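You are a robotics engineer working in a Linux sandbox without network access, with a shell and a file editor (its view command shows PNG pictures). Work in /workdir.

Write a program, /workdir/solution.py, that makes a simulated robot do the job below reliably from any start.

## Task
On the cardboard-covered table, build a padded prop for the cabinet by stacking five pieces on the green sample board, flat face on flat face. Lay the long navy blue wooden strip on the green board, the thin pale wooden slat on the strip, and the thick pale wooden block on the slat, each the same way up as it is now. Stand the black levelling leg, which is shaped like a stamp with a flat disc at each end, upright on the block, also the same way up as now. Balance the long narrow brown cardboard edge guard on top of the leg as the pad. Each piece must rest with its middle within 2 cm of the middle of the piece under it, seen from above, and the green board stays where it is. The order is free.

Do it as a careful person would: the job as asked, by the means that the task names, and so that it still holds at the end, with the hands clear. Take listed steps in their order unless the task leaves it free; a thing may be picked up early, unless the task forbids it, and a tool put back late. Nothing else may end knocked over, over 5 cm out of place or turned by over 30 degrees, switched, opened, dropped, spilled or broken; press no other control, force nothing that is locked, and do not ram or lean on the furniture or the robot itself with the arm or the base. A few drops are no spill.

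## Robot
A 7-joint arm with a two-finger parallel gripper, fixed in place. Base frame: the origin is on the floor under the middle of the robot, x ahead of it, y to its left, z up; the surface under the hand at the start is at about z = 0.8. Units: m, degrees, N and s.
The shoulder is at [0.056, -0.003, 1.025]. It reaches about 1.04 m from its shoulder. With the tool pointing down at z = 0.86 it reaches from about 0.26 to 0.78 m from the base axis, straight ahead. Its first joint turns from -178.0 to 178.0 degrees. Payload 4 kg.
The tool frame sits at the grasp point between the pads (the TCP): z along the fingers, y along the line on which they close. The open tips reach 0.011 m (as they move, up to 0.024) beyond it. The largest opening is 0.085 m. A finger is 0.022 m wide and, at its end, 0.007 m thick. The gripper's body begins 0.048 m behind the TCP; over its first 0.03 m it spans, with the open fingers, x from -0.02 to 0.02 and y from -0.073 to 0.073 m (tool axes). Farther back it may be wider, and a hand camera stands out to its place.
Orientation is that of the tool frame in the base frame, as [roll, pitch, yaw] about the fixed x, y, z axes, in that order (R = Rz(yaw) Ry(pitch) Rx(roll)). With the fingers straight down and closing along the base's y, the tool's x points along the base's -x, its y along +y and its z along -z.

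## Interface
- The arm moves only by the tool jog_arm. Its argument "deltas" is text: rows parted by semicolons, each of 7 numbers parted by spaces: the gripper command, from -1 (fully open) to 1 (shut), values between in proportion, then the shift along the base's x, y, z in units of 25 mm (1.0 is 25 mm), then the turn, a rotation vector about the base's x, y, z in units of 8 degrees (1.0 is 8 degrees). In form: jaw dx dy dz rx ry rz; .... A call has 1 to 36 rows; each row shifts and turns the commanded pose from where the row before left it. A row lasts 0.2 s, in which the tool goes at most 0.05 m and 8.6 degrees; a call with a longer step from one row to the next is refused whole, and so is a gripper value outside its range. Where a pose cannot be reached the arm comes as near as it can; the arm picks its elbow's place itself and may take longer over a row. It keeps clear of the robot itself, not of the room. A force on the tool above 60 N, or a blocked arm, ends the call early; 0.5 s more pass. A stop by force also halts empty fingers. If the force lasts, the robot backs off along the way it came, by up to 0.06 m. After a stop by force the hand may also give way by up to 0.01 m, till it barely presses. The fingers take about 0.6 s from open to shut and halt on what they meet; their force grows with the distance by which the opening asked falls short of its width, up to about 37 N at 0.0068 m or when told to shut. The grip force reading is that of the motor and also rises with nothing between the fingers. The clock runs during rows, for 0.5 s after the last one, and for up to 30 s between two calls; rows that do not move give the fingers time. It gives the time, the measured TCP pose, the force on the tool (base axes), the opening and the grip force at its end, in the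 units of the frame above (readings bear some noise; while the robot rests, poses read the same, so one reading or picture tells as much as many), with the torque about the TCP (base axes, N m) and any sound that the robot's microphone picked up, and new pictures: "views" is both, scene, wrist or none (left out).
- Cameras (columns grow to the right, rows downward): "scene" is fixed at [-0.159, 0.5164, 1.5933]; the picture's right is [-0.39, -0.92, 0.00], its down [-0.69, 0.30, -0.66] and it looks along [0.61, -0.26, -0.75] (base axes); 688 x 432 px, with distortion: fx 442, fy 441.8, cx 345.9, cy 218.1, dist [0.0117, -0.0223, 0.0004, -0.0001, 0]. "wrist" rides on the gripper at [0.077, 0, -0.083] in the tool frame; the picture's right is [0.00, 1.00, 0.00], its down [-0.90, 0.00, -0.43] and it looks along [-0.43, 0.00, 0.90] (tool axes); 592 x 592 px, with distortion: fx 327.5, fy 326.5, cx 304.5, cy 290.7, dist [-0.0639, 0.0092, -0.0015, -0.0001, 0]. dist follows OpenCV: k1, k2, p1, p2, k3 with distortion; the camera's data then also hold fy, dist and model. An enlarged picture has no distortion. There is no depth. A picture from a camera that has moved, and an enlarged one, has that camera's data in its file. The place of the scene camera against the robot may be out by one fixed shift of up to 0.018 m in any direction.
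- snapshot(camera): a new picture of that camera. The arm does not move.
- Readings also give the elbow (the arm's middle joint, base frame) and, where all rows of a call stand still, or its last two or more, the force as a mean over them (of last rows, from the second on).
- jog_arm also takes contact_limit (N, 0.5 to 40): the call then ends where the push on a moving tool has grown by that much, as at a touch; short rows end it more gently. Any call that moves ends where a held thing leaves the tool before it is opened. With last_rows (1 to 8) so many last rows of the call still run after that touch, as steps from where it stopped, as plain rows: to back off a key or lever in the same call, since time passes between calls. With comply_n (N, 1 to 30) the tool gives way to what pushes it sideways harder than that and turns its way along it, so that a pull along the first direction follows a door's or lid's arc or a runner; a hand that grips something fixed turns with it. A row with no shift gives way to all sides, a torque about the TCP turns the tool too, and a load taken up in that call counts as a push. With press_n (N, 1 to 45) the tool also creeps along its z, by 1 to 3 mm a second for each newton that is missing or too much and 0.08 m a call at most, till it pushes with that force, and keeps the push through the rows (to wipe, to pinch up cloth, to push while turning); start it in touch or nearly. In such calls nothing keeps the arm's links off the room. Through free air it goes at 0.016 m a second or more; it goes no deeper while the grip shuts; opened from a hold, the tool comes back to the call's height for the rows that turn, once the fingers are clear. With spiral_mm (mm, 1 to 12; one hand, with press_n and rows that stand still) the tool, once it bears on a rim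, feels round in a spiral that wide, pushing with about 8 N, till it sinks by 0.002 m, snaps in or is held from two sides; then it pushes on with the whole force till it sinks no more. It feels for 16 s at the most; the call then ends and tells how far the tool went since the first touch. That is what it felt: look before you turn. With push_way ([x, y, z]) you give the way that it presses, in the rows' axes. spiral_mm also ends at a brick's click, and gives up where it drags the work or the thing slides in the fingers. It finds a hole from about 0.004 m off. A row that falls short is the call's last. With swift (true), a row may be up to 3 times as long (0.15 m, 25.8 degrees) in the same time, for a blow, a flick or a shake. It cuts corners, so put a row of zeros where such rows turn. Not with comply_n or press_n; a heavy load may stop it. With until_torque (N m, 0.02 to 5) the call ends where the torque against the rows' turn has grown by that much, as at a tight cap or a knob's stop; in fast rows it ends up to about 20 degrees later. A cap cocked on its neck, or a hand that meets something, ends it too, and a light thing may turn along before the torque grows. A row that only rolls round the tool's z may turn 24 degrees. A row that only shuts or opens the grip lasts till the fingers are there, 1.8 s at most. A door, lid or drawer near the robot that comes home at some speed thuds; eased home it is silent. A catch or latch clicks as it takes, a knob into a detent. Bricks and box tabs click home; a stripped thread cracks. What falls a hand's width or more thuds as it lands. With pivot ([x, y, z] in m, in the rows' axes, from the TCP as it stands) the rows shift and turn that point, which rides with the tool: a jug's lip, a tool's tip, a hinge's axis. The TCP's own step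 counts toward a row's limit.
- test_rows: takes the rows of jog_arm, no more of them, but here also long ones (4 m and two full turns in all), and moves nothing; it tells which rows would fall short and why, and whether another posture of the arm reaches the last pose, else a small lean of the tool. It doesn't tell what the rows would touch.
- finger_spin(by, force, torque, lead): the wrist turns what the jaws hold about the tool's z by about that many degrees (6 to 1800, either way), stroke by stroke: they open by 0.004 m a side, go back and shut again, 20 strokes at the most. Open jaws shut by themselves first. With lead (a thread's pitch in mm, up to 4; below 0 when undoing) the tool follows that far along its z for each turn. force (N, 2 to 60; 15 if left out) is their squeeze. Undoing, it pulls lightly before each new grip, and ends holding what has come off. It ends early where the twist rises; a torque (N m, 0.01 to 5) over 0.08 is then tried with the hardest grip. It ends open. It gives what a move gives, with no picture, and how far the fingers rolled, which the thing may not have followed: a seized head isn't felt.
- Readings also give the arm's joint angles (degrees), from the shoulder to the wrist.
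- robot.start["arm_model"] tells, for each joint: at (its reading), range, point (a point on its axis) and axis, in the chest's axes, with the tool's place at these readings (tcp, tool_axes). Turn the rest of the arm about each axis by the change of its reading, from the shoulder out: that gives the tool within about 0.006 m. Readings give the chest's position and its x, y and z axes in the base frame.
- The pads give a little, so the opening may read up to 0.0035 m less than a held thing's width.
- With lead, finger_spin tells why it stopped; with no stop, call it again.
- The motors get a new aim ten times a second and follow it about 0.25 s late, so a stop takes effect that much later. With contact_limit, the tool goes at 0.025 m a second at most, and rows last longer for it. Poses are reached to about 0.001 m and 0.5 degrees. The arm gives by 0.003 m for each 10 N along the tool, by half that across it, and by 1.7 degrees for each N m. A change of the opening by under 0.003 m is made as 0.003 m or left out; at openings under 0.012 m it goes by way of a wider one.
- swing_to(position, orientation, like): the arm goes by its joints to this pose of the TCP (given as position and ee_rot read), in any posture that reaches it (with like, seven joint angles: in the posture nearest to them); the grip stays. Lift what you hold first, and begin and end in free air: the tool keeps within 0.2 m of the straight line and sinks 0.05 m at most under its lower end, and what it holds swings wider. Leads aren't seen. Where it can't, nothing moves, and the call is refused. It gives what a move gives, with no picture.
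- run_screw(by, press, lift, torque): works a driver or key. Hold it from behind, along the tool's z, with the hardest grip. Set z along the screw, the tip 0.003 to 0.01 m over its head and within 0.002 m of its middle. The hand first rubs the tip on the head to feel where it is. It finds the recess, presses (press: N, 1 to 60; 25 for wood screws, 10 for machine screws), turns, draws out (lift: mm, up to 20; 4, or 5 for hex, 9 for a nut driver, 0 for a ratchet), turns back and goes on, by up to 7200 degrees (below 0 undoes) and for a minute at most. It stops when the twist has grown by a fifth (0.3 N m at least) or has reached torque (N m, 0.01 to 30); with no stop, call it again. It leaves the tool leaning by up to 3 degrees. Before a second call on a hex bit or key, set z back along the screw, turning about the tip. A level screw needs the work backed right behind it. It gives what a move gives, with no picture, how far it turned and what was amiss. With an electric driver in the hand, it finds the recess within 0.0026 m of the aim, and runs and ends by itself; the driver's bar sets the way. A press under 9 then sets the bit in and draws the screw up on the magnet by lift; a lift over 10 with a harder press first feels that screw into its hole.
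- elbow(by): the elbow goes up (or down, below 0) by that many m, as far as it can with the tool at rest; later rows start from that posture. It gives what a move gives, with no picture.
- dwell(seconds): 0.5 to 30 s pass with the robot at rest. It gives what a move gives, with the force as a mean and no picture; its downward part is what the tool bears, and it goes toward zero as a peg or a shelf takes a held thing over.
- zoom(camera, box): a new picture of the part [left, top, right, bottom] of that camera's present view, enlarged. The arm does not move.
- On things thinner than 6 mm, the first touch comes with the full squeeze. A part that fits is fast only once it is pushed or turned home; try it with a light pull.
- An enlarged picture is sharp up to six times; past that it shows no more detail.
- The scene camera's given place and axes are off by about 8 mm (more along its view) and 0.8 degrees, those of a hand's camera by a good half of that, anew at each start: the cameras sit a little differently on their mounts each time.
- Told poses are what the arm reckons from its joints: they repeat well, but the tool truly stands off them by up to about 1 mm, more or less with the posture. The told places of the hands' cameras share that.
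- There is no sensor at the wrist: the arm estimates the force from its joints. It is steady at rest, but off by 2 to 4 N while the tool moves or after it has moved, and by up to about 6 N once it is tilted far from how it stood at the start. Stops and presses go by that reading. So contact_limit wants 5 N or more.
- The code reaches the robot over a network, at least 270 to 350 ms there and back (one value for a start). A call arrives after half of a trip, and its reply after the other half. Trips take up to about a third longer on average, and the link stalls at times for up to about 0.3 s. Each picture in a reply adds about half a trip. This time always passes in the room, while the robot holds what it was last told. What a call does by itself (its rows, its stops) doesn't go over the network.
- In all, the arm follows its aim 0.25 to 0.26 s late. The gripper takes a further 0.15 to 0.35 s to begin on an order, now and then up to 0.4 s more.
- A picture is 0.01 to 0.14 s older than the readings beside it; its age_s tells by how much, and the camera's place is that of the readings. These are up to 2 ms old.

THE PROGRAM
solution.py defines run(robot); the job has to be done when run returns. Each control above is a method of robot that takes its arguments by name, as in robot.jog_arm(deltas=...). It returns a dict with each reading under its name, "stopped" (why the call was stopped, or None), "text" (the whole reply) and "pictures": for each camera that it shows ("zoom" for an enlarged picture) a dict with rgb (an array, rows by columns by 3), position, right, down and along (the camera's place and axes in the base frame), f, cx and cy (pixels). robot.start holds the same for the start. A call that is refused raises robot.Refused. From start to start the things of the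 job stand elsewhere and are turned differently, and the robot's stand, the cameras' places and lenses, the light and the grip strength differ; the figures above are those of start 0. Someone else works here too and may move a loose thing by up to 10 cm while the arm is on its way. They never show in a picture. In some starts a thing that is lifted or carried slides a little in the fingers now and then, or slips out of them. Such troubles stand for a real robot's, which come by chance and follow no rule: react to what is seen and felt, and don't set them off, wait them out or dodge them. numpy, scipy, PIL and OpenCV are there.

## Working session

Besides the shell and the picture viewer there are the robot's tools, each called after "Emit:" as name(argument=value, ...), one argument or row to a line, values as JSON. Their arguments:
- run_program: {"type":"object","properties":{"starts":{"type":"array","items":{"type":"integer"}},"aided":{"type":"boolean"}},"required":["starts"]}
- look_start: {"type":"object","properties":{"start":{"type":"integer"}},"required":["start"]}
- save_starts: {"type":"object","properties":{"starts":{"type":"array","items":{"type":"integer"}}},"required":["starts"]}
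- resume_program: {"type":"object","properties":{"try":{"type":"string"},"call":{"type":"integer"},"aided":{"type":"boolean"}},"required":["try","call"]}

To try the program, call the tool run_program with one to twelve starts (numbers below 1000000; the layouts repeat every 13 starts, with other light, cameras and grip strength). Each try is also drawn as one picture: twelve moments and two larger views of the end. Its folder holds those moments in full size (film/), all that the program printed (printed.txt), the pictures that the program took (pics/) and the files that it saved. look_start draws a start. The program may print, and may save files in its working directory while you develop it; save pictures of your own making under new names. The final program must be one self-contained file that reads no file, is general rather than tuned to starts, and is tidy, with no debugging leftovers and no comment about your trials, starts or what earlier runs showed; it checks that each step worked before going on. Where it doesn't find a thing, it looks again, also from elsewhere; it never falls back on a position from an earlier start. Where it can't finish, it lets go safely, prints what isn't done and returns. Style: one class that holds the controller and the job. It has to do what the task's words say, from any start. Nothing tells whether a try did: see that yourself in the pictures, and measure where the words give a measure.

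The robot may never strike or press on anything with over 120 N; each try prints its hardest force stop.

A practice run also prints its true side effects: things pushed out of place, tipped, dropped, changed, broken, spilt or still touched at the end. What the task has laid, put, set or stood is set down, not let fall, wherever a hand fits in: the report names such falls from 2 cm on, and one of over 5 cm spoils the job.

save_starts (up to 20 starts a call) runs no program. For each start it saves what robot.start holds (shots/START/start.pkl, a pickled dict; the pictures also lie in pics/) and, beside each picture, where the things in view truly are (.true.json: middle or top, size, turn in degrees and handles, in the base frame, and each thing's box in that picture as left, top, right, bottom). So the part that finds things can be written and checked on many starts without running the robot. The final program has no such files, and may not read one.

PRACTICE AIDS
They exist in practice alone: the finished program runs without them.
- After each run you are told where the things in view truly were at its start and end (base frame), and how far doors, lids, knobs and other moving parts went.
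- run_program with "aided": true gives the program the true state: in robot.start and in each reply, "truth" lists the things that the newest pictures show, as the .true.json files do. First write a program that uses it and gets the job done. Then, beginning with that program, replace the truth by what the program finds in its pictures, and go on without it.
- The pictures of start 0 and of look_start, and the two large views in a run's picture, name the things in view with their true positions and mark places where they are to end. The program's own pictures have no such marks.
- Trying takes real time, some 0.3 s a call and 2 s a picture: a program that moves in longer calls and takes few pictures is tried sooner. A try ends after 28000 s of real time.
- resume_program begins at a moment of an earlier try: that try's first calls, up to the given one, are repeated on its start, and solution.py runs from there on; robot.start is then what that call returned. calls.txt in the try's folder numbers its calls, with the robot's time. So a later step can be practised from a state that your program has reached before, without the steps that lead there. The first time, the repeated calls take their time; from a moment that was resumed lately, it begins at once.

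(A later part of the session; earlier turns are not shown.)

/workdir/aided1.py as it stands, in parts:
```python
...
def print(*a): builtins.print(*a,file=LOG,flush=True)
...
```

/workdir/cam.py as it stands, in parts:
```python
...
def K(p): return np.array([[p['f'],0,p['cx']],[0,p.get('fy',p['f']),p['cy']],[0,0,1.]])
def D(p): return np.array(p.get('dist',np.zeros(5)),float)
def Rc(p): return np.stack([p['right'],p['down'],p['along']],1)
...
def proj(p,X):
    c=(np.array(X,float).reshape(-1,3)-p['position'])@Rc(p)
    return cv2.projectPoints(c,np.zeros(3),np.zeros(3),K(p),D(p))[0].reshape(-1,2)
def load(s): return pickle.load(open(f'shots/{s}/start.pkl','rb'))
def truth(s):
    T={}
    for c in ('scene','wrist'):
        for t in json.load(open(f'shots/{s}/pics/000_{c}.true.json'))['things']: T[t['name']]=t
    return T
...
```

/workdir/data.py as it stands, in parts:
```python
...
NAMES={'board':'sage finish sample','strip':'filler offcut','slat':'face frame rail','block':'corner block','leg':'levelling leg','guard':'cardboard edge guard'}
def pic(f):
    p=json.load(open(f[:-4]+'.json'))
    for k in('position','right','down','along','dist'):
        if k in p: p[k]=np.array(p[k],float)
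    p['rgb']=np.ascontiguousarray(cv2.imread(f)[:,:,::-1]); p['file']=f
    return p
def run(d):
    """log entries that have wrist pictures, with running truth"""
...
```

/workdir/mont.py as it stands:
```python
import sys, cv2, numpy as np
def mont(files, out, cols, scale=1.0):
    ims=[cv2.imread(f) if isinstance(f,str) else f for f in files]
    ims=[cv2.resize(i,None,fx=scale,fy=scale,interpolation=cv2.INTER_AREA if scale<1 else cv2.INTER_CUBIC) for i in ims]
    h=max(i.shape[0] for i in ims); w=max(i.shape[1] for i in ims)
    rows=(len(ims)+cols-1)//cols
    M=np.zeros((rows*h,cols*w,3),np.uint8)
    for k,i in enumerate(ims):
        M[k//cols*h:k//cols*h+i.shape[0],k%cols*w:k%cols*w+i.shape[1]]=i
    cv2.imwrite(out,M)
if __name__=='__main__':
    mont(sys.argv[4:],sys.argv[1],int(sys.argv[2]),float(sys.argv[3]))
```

View /workdir/v/a.png

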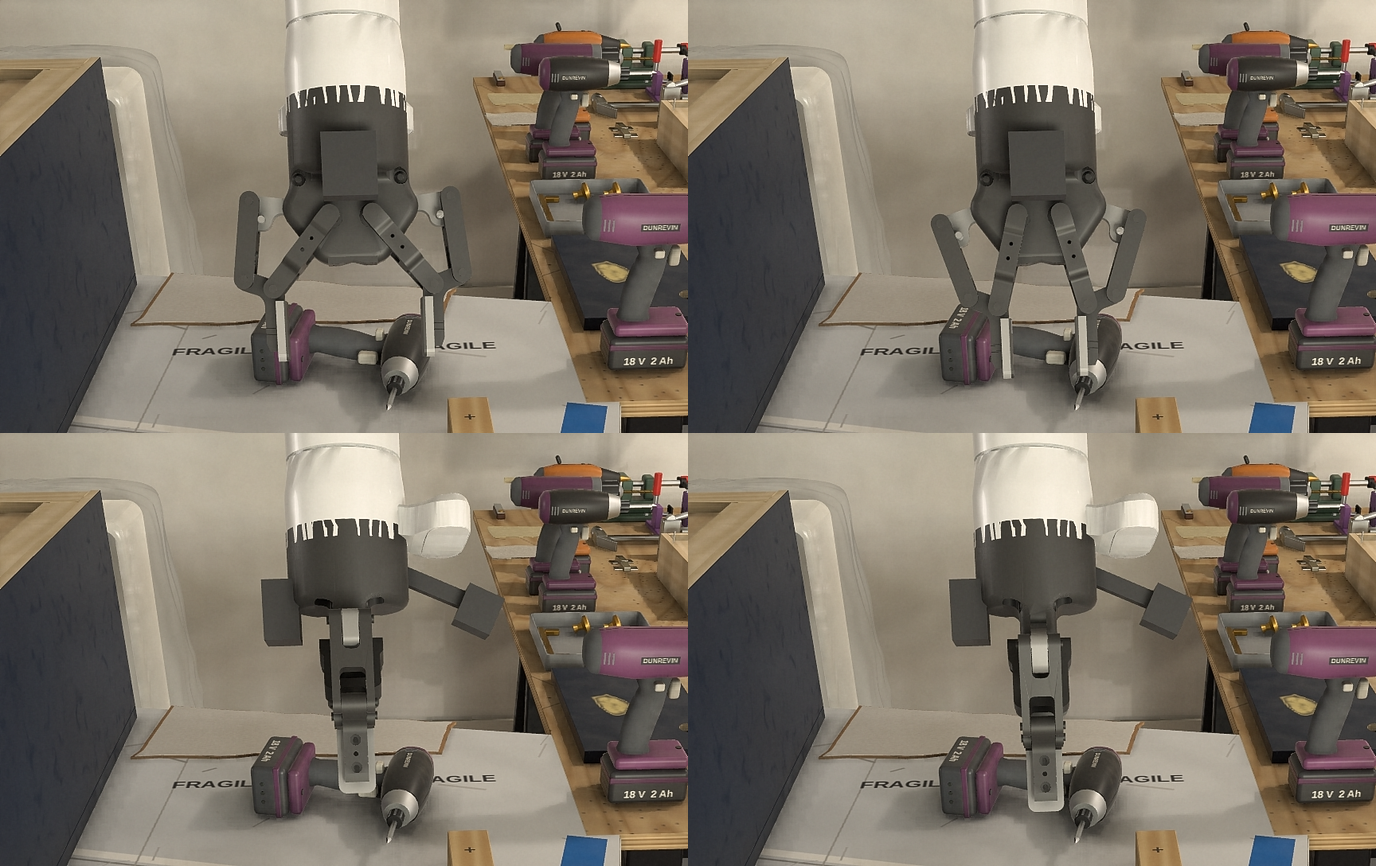

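View /workdir/v/b.png

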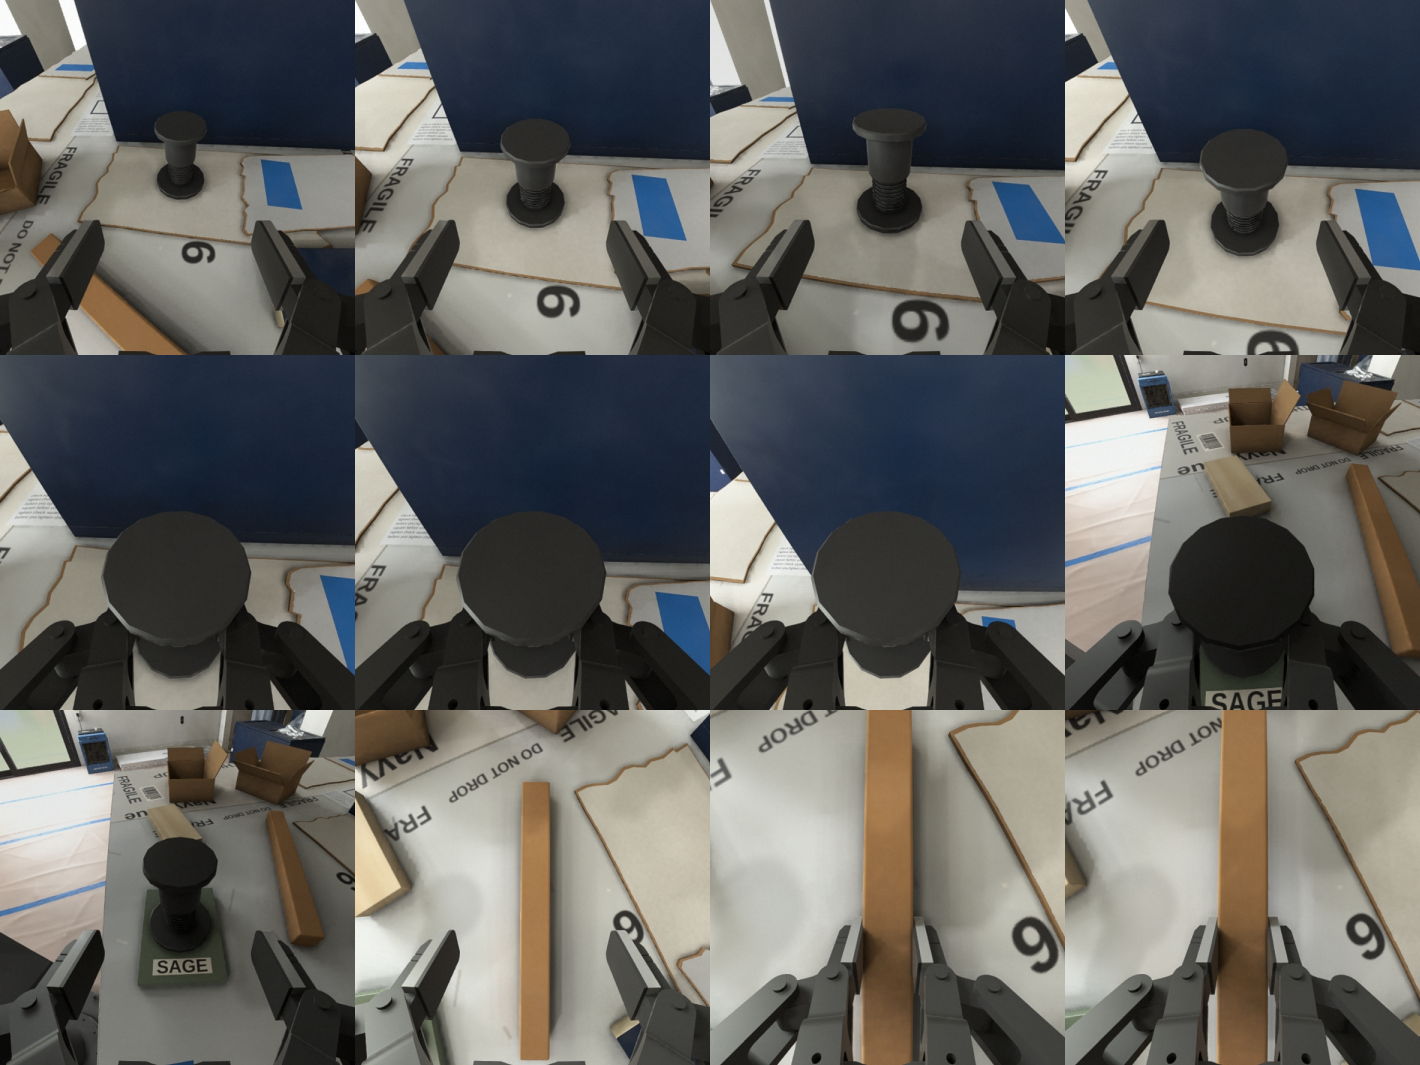

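```bash
cd /workdir; python3 - <<'E'
import data,glob,json
from cam import *
from mont import mont
from scipy.spatial.transform import Rotation as Rot
log=json.load(open('runs/006_start5/log.json'))
fs=sorted(glob.glob('runs/006_start5/pics/*zoom.png')); ims=[]
for f,e,ax in zip(fs,[log[2],log[3],log[5],log[6]],[1,1,0,0]):
    p=data.pic(f); R=Rot.from_euler('xyz',e['ee_rot'],degrees=True).as_matrix()
    a=np.arange(-0.11,0.11,0.0005); z=np.arange(-0.22,0.04,0.0005); Z,A=np.meshgrid(z,a,indexing='ij')
    X=np.array(e['position'])+A.reshape(-1,1)*R[:,ax]+Z.reshape(-1,1)*R[:,2]
    uv=proj(p,X).reshape(Z.shape+(2,)).astype(np.float32)
    im=cv2.remap(p['rgb'][:,:,::-1].copy(),uv[...,0],uv[...,1],cv2.INTER_LINEAR); im=(255*(im/255.)**0.7).astype(np.uint8)
    for v in np.arange(-0.1,0.11,0.02): u=int((v+0.11)/0.0005); cv2.line(im,(u,0),(u,520),(0,255,0) if abs(v)>1e-6 else (0,0,255),1)
    for v in np.arange(-0.2,0.04,0.02): u=int((v+0.22)/0.0005); cv2.line(im,(0,u),(440,u),(0,255,0) if abs(v)>1e-6 else (0,0,255),1)
    ims.append(im)
mont(ims[:3],'v/a.png',3,1)
E
cat > ba.py <<'E'
import numpy as np, cv2, time
from cam import *
def calibrate(P,verbose=False):
    sift=cv2.SIFT_create(1200,contrastThreshold=0.02); F=[]
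    for p in P:
        g=cv2.cvtColor(p['rgb'],cv2.COLOR_RGB2GRAY)
        k,d=sift.detectAndCompute(g,None); uv=np.array([q.pt for q in k])
        n=cv2.undistortPoints(uv.reshape(-1,1,2),K(p),D(p)).reshape(-1,2); n=np.c_[n,np.ones(len(n))]
        r=n@Rc(p).T; X=p['position']+r*((0.8-p['position'][2])/r[:,2:3])
        F.append((n,d,X))
    M=[]
    bf=cv2.BFMatcher()
    for i in range(len(P)):
        for j in range(i):
            near=(np.linalg.norm(F[i][2][:,None]-F[j][2][None],axis=2)<0.04).astype(np.uint8)
            for m in bf.knnMatch(F[i][1],F[j][1],2,mask=near):
                if len(m)==2 and m[0].distance<0.7*m[1].distance and m[0].distance<250: M.append((i,j,F[i][0][m[0].queryIdx],F[j][0][m[0].trainIdx]))
    I=np.array([m[0] for m in M]); J=np.array([m[1] for m in M]); A=np.array([m[2] for m in M]); B=np.array([m[3] for m in M])
    Rs=np.array([Rc(p) for p in P]); ts=np.array([p['position'] for p in P])
    def res(x):
        dR=cv2.Rodrigues(x[3:6])[0]; R=Rs@dR; t=ts+Rs@x[:3]; out=[]
        for i,n in((I,A),(J,B)):
            r=np.einsum('nij,nj->ni',R[i],n); out.append(t[i,:2]+r[:,:2]*((x[6]-t[i,2])/r[:,2])[:,None])
        return (out[0]-out[1])
    from scipy.optimize import least_squares
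    x=np.r_[np.zeros(6),0.8]
    for sc in(0.006,0.002,0.001):
        s=least_squares(lambda x:np.r_[res(x).ravel(),0.1*x[:3],0.05*x[3:6]],x,loss='cauchy',f_scale=sc,x_scale=0.01); x=s.x
    r=np.linalg.norm(res(x),axis=1)
    return x,len(M),(r<0.003).sum(),np.median(r)
if __name__=='__main__':
    import data
    for d in ['runs/004_start0']+[f'runs/005_start{i}' for i in range(1,13)]:
        L=data.run(d); P=[data.pic(e['wf']) for e in L if e['tag']=='survey']; t=time.time()
        x,n,ni,m=calibrate(P)
        print(d[-7:],np.round(x[:3]*1000,1),np.round(np.degrees(x[3:6]),2),round(x[6],4),n,ni,round(m*1000,2),round(time.time()-t,1))
E
python3 ba.py
```

```text
_start0 [0.8 0.1 5.3] [0.21 0.43 0.05] 0.7988 2581 1627 1.5 1.2
_start1 [-2.1 -7.  -1.1] [-0.2  -0.01 -0.01] 0.8 2418 1541 1.47 1.1
_start2 [ 1.5 -4.9 -9.7] [ 0.02  0.35 -0.17] 0.8007 2684 1626 1.3 1.0
_start3 [ 3.7 -0.9  4.6] [-0.21 -0.57 -0.11] 0.8006 2649 1646 1.27 1.1
_start4 [-0.1 -0.4  7. ] [-0.13  0.59  0.21] 0.7993 3047 2124 1.04 1.0
_start5 [ 2.2 -4.3  7.5] [-0.2   0.39 -0.27] 0.8009 2777 1744 1.25 1.0
_start6 [ 1.2 -2.1  9.8] [0.11 0.34 0.09] 0.7999 2613 1426 1.89 1.0
_start7 [-3.8  1.6  1.4] [0.2  0.3  0.24] 0.801 2706 1650 1.3 1.0
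_start8 [-4.9  3.3 10.6] [0.16 0.2  0.14] 0.7996 2799 1766 1.33 1.0
_start9 [ 3.4 -4.1  2. ] [-0.27 -0.46  0.04] 0.8009 2882 1912 1.29 0.9
start10 [5.7 3.2 1.3] [ 0.3  -0.47  0.07] 0.7989 2669 1792 1.22 1.0
start11 [ 4.   1.8 -2.1] [ 0.04 -0.16 -0.15] 0.7999 2840 1706 1.34 1.0
start12 [-1.3  3.8 -6.8] [-0.07 -0.02  0.49] 0.8012 2706 1984 0.79 0.9
```

View /workdir/v/a.png

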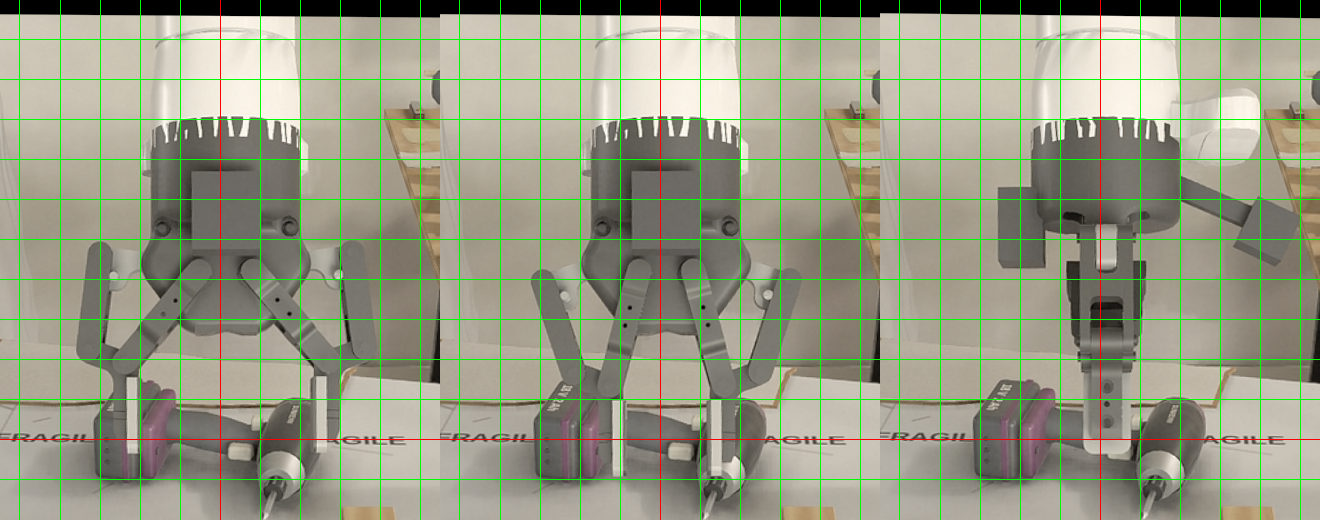

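```bash
cd /workdir; cat > prep.py <<'E'
import data,pickle,ba,numpy as np,cv2
from cam import *
RUNS=['runs/004_start0']+[f'runs/005_start{i}' for i in range(1,13)]
def fix(p,x):
    q=dict(p); R=Rc(p); q['position']=p['position']+R@x[:3]; R=R@cv2.Rodrigues(x[3:6])[0]
    q['right'],q['down'],q['along']=R.T; return q
if __name__=='__main__':
    C={}
    for d in RUNS:
        L=data.run(d); C[d]=ba.calibrate([data.pic(e['wf']) for e in L if e['tag']=='survey'])[0]
    pickle.dump(C,open('cal.pkl','wb'))
E
python3 prep.py; python3 - <<'E'
import data,pickle,numpy as np,cv2
from cam import *
from prep import *
np.set_printoptions(precision=2,suppress=True,linewidth=200)
C=pickle.load(open('cal.pkl','rb'))
SIZE={'board':(0.12,0.09,0.012),'strip':(0.18,0.076,0.019),'slat':(0.13,0.06,0.019),'block':(0.09,0.044,0.06),'leg':(0.04,0.04,0.102),'guard':(0.27,0.028,0.026)}
def feat(rgb):
    l=np.log(cv2.GaussianBlur(rgb.astype(np.float32),(0,0),1.0)+12)
    return np.dstack([l[...,1],l[...,0]-l[...,1],l[...,2]-l[...,1]])
def samp(F,p,X,wrist):
    uv=proj(p,X); h,w=F.shape[:2]
    ok=(uv[:,0]>0)&(uv[:,0]<w-1)&(uv[:,1]>0)&(uv[:,1]<(340 if wrist else h-1))&((X-p['position'])@p['along']>0.45*np.linalg.norm(X-p['position'],axis=1))
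    return F[uv[ok,1].astype(int),uv[ok,0].astype(int)]
rng=np.random.default_rng(0); S={}; 
for d in RUNS:
    L=data.run(d); Ws=[]
    T=L[0]['T']
    for e in L:
        if e['tag'].split()[0] not in('start','survey','over','hover','near'): continue
        wrist=e['tag']!='start'
        p=fix(data.pic(e['wf']),C[d]) if wrist else data.pic(e['sf']); F=feat(p['rgb'])
        X=np.array([e['T'][n]['centre'] for n in SIZE if e['T'][n]]); w=rng.dirichlet(np.ones(len(X))*0.4,3000)@np.array([T[n]['centre'] for n in SIZE if T[n]]) if len(X)==6 and all(T.values()) else None
        if w is None: continue
        w[:,2]=0.8; f=samp(F,p,w,wrist)
        if len(f)<300: continue
        if e['tag'] in('start','survey'):
            W=np.median(f,0); Ws.append(W); Wc=np.median(Ws[1:],0) if wrist else W
        else:
            ff=F[:340].reshape(-1,3); ff=ff[np.linalg.norm(ff[:,1:]-Wc[1:],axis=1)<0.07]; W=np.r_[np.percentile(ff[:,0],60),Wc[1:]]
        for n,(l,wd,h) in SIZE.items():
            if e['tag'] not in('start','survey') and e['tag'].split()[1]!=n: continue
            t=e['T'][n]; a=np.radians(t['yaw']+(90 if n in('board','slat') else 0))
            if t['tilt'] not in(0,90): continue
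            u=rng.uniform(-0.35,0.35,(100,2))*[l,wd]; X=np.array(t['centre'])+np.c_[u@np.array([[np.cos(a),np.sin(a)],[-np.sin(a),np.cos(a)]]),np.full(100,h/2)]
            f=samp(F,p,X,wrist)
            if len(f)>50: S.setdefault((n,'scene' if not wrist else 'far' if e['tag']=='survey' else 'near'),[]).append(np.median(f,0)-W)
    Ws=np.array(Ws); print(d[-7:],'scene',Ws[0],'wrist L',np.exp(Ws[1:,0]).round(),'a',Ws[1:,1],'b',Ws[1:,2])
for k in sorted(S):
    v=np.array(S[k]); print(k,len(v),'L',np.percentile(v[:,0],[2,50,98]),'a',np.percentile(v[:,1],[2,50,98]),'b',np.percentile(v[:,2],[2,50,98]))
# leg profile
import glob
from mont import mont
ims=[]
for f in sorted(glob.glob('runs/006_start5/pics/*wrist.png'))[2:5]:
    p=fix(data.pic(f),C['runs/005_start5']); c=np.array([0.593,0.574,0.804]); v=c-p['position']; v[2]=0; v/=np.linalg.norm(v); s=np.cross(v,[0,0,1])
    im=cv2.resize((255*(p['rgb'][:,:,::-1]/255.)**0.5).astype(np.uint8),None,fx=3,fy=3,interpolation=cv2.INTER_CUBIC)
    for r,z in[(0.036,0),(0.036,0.007),(0.016,0.007),(0.016,0.048),(0.02,0.048),(0.02,0.095),(0.03,0.095),(0.03,0.102)]:
        a=np.linspace(0,2*np.pi,40); uv=proj(p,c+np.c_[r*np.cos(a),r*np.sin(a),np.full(40,z)])*3+1
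        for q in uv: cv2.circle(im,tuple(q.astype(int)),1,(0,255,0),-1)
    m=(proj(p,c+[0,0,0.06])[0]*3).astype(int); ims.append(im[m[1]-330:m[1]+300,m[0]-240:m[0]+240])
mont(ims,'v/a.png',3,1)
E
```

```text
_start0 scene [ 5.    0.05 -0.07] wrist L [156. 175. 155. 149. 133. 144.] a [-0.05 -0.05 -0.05 -0.05 -0.05 -0.06] b [-0.01 -0.01 -0.02 -0.01 -0.01  0.  ]
_start1 scene [ 4.97 -0.01 -0.08] wrist L [156. 159. 140. 156. 149. 162.] a [-0.01 -0.01 -0.01 -0.01 -0.01 -0.01] b [-0.06 -0.06 -0.06 -0.06 -0.06 -0.05]
_start2 scene [ 4.68  0.05 -0.06] wrist L [135. 132. 118. 126. 128. 135.] a [0.05 0.05 0.05 0.05 0.05 0.04] b [-0.06 -0.06 -0.06 -0.05 -0.06 -0.06]
_start3 scene [ 4.62  0.01 -0.03] wrist L [125. 144. 123. 117. 110. 115.] a [-0.    0.   -0.   -0.   -0.   -0.01] b [-0.03 -0.02 -0.03 -0.02 -0.03 -0.02]
_start4 scene [ 4.96  0.02 -0.08] wrist L [154. 188. 132. 155. 137. 145.] a [0.03 0.03 0.03 0.04 0.04 0.03] b [-0.08 -0.06 -0.08 -0.09 -0.09 -0.09]
_start5 scene [ 5.05  0.05 -0.09] wrist L [150. 145. 127. 153. 143. 155.] a [ 0.    0.    0.01  0.    0.01 -0.  ] b [-0.05 -0.04 -0.06 -0.05 -0.05 -0.05]
_start6 scene [ 5.1   0.04 -0.04] wrist L [142. 134. 145. 141. 136. 158.] a [0.02 0.03 0.03 0.03 0.03 0.02] b [-0.03 -0.03 -0.03 -0.03 -0.03 -0.03]
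_start7 scene [ 4.59  0.05 -0.09] wrist L [147. 155. 151. 149. 130. 145.] a [0.02 0.01 0.02 0.02 0.02 0.01] b [-0.04 -0.03 -0.04 -0.04 -0.04 -0.03]
_start8 scene [ 4.98  0.02 -0.05] wrist L [155. 162. 150. 151. 148. 153.] a [0.04 0.04 0.04 0.04 0.04 0.04] b [-0.06 -0.05 -0.06 -0.06 -0.06 -0.06]
_start9 scene [ 4.74  0.05 -0.07] wrist L [123. 153. 120. 126. 104. 118.] a [0.01 0.01 0.01 0.01 0.02 0.01] b [-0.07 -0.05 -0.07 -0.07 -0.07 -0.07]
start10 scene [ 4.65  0.06 -0.1 ] wrist L [130. 175. 119. 130. 120. 114.] a [0.02 0.02 0.02 0.02 0.02 0.01] b [-0.07 -0.06 -0.07 -0.07 -0.07 -0.07]
start11 scene [ 4.94  0.02 -0.09] wrist L [167. 204. 163. 158. 170. 149.] a [ 0.   -0.    0.01  0.    0.01  0.  ] b [-0.08 -0.07 -0.08 -0.08 -0.08 -0.08]
start12 scene [ 4.53  0.12 -0.12] wrist L [143. 181. 140. 123. 116. 117.] a [0.05 0.04 0.05 0.04 0.05 0.05] b [-0.07 -0.04 -0.07 -0.06 -0.07 -0.07]
('block', 'far') 43 L [-0.22 -0.05  0.19] a [0.14 0.17 0.19] b [-0.3  -0.29 -0.27]
('block', 'near') 30 L [-0.27 -0.18 -0.1 ] a [0.15 0.16 0.18] b [-0.29 -0.28 -0.27]
('block', 'scene') 13 L [-0.08 -0.05  0.16] a [0.12 0.16 0.17] b [-0.29 -0.28 -0.24]
('board', 'far') 32 L [-0.47 -0.3  -0.07] a [-0.1  -0.08 -0.07] b [-0.16 -0.14 -0.12]
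('board', 'scene') 13 L [-0.34 -0.23 -0.07] a [-0.09 -0.08 -0.07] b [-0.15 -0.13 -0.09]
('guard', 'far') 59 L [-0.47 -0.29 -0.18] a [0.27 0.28 0.29] b [-0.36 -0.34 -0.33]
('guard', 'near') 41 L [-0.62 -0.46 -0.4 ] a [0.27 0.28 0.29] b [-0.35 -0.34 -0.33]
('guard', 'scene') 13 L [-0.78 -0.3  -0.19] a [0.17 0.26 0.28] b [-0.34 -0.32 -0.18]
('leg', 'far') 34 L [-1.24 -1.09 -0.93] a [-0.01  0.    0.02] b [-0.    0.01  0.03]
('leg', 'scene') 13 L [-1.23 -1.06 -0.48] a [-0.02 -0.    0.01] b [0.   0.01 0.03]
('slat', 'far') 44 L [-0.02  0.17  0.27] a [0.08 0.09 0.1 ] b [-0.18 -0.16 -0.14]
('slat', 'near') 20 L [-0.07 -0.01  0.08] a [0.08 0.09 0.1 ] b [-0.18 -0.17 -0.14]
('slat', 'scene') 13 L [0.1  0.19 0.39] a [0.08 0.09 0.11] b [-0.17 -0.16 -0.13]
('strip', 'far') 58 L [-1.45 -1.27 -1.05] a [-0.23 -0.17 -0.15] b [0.27 0.29 0.34]
('strip', 'near') 19 L [-1.37 -1.29 -1.19] a [-0.16 -0.13 -0.12] b [0.23 0.26 0.27]
('strip', 'scene') 13 L [-1.29 -1.17 -0.98] a [-0.17 -0.13 -0.09] b [0.19 0.24 0.29]
```

View /workdir/v/a.png

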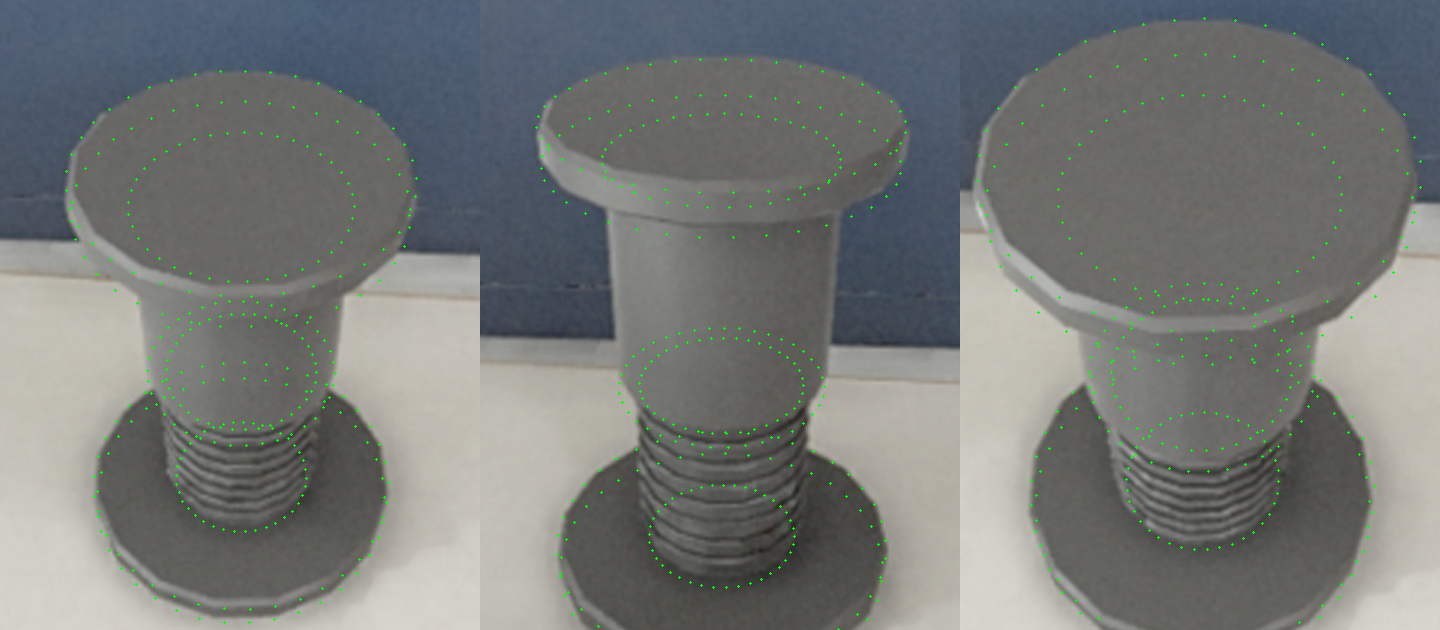

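Emit:
save_starts(
  starts=[20,21,22,23,24,25,26,27,28,29,30,31,32,33,34,35,36,37,38,39],
)

```text
shots/20: start.pkl, pics/000_scene.true.json, pics/000_wrist.true.json
shots/21: start.pkl, pics/000_scene.true.json, pics/000_wrist.true.json
shots/22: start.pkl, pics/000_scene.true.json, pics/000_wrist.true.json
shots/23: start.pkl, pics/000_scene.true.json, pics/000_wrist.true.json
shots/24: start.pkl, pics/000_scene.true.json, pics/000_wrist.true.json
shots/25: start.pkl, pics/000_scene.true.json, pics/000_wrist.true.json
shots/26: start.pkl, pics/000_scene.true.json, pics/000_wrist.true.json
shots/27: start.pkl, pics/000_scene.true.json, pics/000_wrist.true.json
shots/28: start.pkl, pics/000_scene.true.json, pics/000_wrist.true.json
shots/29: start.pkl, pics/000_scene.true.json, pics/000_wrist.true.json
shots/30: start.pkl, pics/000_scene.true.json, pics/000_wrist.true.json
shots/31: start.pkl, pics/000_scene.true.json, pics/000_wrist.true.json
shots/32: start.pkl, pics/000_scene.true.json, pics/000_wrist.true.json
shots/33: start.pkl, pics/000_scene.true.json, pics/000_wrist.true.json
shots/34: start.pkl, pics/000_scene.true.json, pics/000_wrist.true.json
shots/35: start.pkl, pics/000_scene.true.json, pics/000_wrist.true.json
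shots/36: start.pkl, pics/000_scene.true.json, pics/000_wrist.true.json
shots/37: start.pkl, pics/000_scene.true.json, pics/000_wrist.true.json
shots/38: start.pkl, pics/000_scene.true.json, pics/000_wrist.true.json
shots/39: start.pkl, pics/000_scene.true.json, pics/000_wrist.true.json
```

```bash
cd /workdir; python3 - <<'E'
from cam import *
import data
np.set_printoptions(precision=2,suppress=True,linewidth=200)
az=lambda p:np.degrees(np.arctan2(p[1],p[0]-0.06))
for s in range(40):
    d=load(s); p=d['pictures']['scene']; T=truth(s)
    X=np.array([T[v]['centre'] for v in data.NAMES.values() if v in T]); a=p['position']+p['along']*(0.8-p['position'][2])/p['along'][2]
    print(s,len(X),'aim',a[:2],round(az(a)),'ctr',X.mean(0)[:2],round(az(X.mean(0))),'range',round(min(map(az,X))),round(max(map(az,X))),'hand',round(az(d['position'])),d['position'][2], end=' | ' if s%2==0 else '\n')
E
```

```text
0 6 aim [0.49 0.24] 29 ctr [0.45 0.33] 40 range 13 74 hand 19 1.1761 | 1 6 aim [0.58 0.27] 28 ctr [0.46 0.4 ] 45 range 20 71 hand 23 1.118
2 6 aim [0.33 0.4 ] 57 ctr [0.5 0.3] 35 range 12 68 hand 66 1.1382 | 3 6 aim [0.35 0.18] 32 ctr [0.44 0.42] 48 range 21 76 hand 84 1.097
4 6 aim [0.4  0.15] 23 ctr [0.44 0.36] 43 range 26 74 hand 5 1.0747 | 5 6 aim [0.53 0.18] 21 ctr [0.46 0.38] 44 range 15 71 hand 64 1.1196
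6 6 aim [ 0.6  -0.13] -13 ctr [0.59 0.14] 15 range -8 41 hand 68 1.114 | 7 6 aim [0.28 0.33] 57 ctr [0.42 0.37] 46 range 20 74 hand 58 1.1208
8 6 aim [0.43 0.32] 41 ctr [0.43 0.41] 48 range 24 76 hand 35 1.1167 | 9 6 aim [0.28 0.41] 62 ctr [0.43 0.35] 43 range 18 74 hand 67 1.1294
10 6 aim [0.23 0.42] 68 ctr [0.43 0.41] 48 range 21 76 hand 83 1.1208 | 11 6 aim [0.4  0.19] 30 ctr [0.48 0.39] 42 range 21 71 hand 43 1.1524
12 6 aim [0.25 0.55] 71 ctr [0.41 0.37] 46 range 28 74 hand 64 1.1694 | 13 6 aim [0.28 0.35] 58 ctr [0.45 0.33] 40 range 13 74 hand 34 1.132
14 6 aim [0.5  0.27] 32 ctr [0.46 0.4 ] 45 range 20 71 hand 72 1.1402 | 15 6 aim [0.52 0.24] 28 ctr [0.5 0.3] 35 range 12 68 hand 6 1.1227
16 6 aim [0.43 0.26] 35 ctr [0.44 0.42] 48 range 21 76 hand 43 1.1581 | 17 6 aim [0.48 0.28] 34 ctr [0.44 0.36] 43 range 26 74 hand 14 1.1457
18 6 aim [0.3  0.31] 53 ctr [0.46 0.38] 44 range 15 71 hand 92 1.1019 | 19 6 aim [0.43 0.26] 36 ctr [0.59 0.14] 15 range -8 41 hand 35 1.0871
20 6 aim [0.45 0.1 ] 15 ctr [0.42 0.37] 46 range 20 74 hand 21 1.178 | 21 6 aim [0.31 0.45] 62 ctr [0.43 0.41] 48 range 24 76 hand 97 1.1047
22 6 aim [0.28 0.52] 68 ctr [0.43 0.35] 43 range 18 74 hand 56 1.0899 | 23 6 aim [0.23 0.45] 69 ctr [0.43 0.41] 48 range 21 76 hand 70 1.0938
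24 6 aim [0.52 0.27] 30 ctr [0.48 0.39] 42 range 21 71 hand 15 1.0719 | 25 6 aim [0.31 0.38] 57 ctr [0.41 0.37] 46 range 28 74 hand 56 1.145
26 6 aim [0.44 0.09] 13 ctr [0.45 0.33] 40 range 13 74 hand 35 1.1125 | 27 6 aim [0.31 0.52] 64 ctr [0.46 0.4 ] 45 range 20 71 hand 94 1.1239
28 6 aim [0.36 0.37] 51 ctr [0.5 0.3] 35 range 12 68 hand 74 1.1276 | 29 6 aim [0.31 0.21] 40 ctr [0.44 0.42] 48 range 21 76 hand 75 1.1501
30 6 aim [0.43 0.26] 35 ctr [0.44 0.36] 43 range 26 74 hand 47 1.1632 | 31 6 aim [0.51 0.16] 20 ctr [0.46 0.38] 44 range 15 71 hand 61 1.1331
32 6 aim [ 0.53 -0.02] -2 ctr [0.59 0.14] 15 range -8 41 hand 11 1.1218 | 33 6 aim [0.48 0.3 ] 35 ctr [0.42 0.37] 46 range 20 74 hand 20 1.1604
34 6 aim [0.51 0.26] 30 ctr [0.43 0.41] 48 range 24 76 hand 72 1.1751 | 35 6 aim [0.32 0.37] 55 ctr [0.43 0.35] 43 range 18 74 hand 14 1.1508
36 6 aim [0.43 0.23] 31 ctr [0.43 0.41] 48 range 21 76 hand 19 1.1633 | 37 6 aim [0.28 0.38] 60 ctr [0.48 0.39] 42 range 21 71 hand 91 1.1625
38 6 aim [0.29 0.2 ] 40 ctr [0.41 0.37] 46 range 28 74 hand 51 1.0742 | 39 6 aim [0.26 0.43] 65 ctr [0.45 0.33] 40 range 13 74 hand 60 1.1693
```

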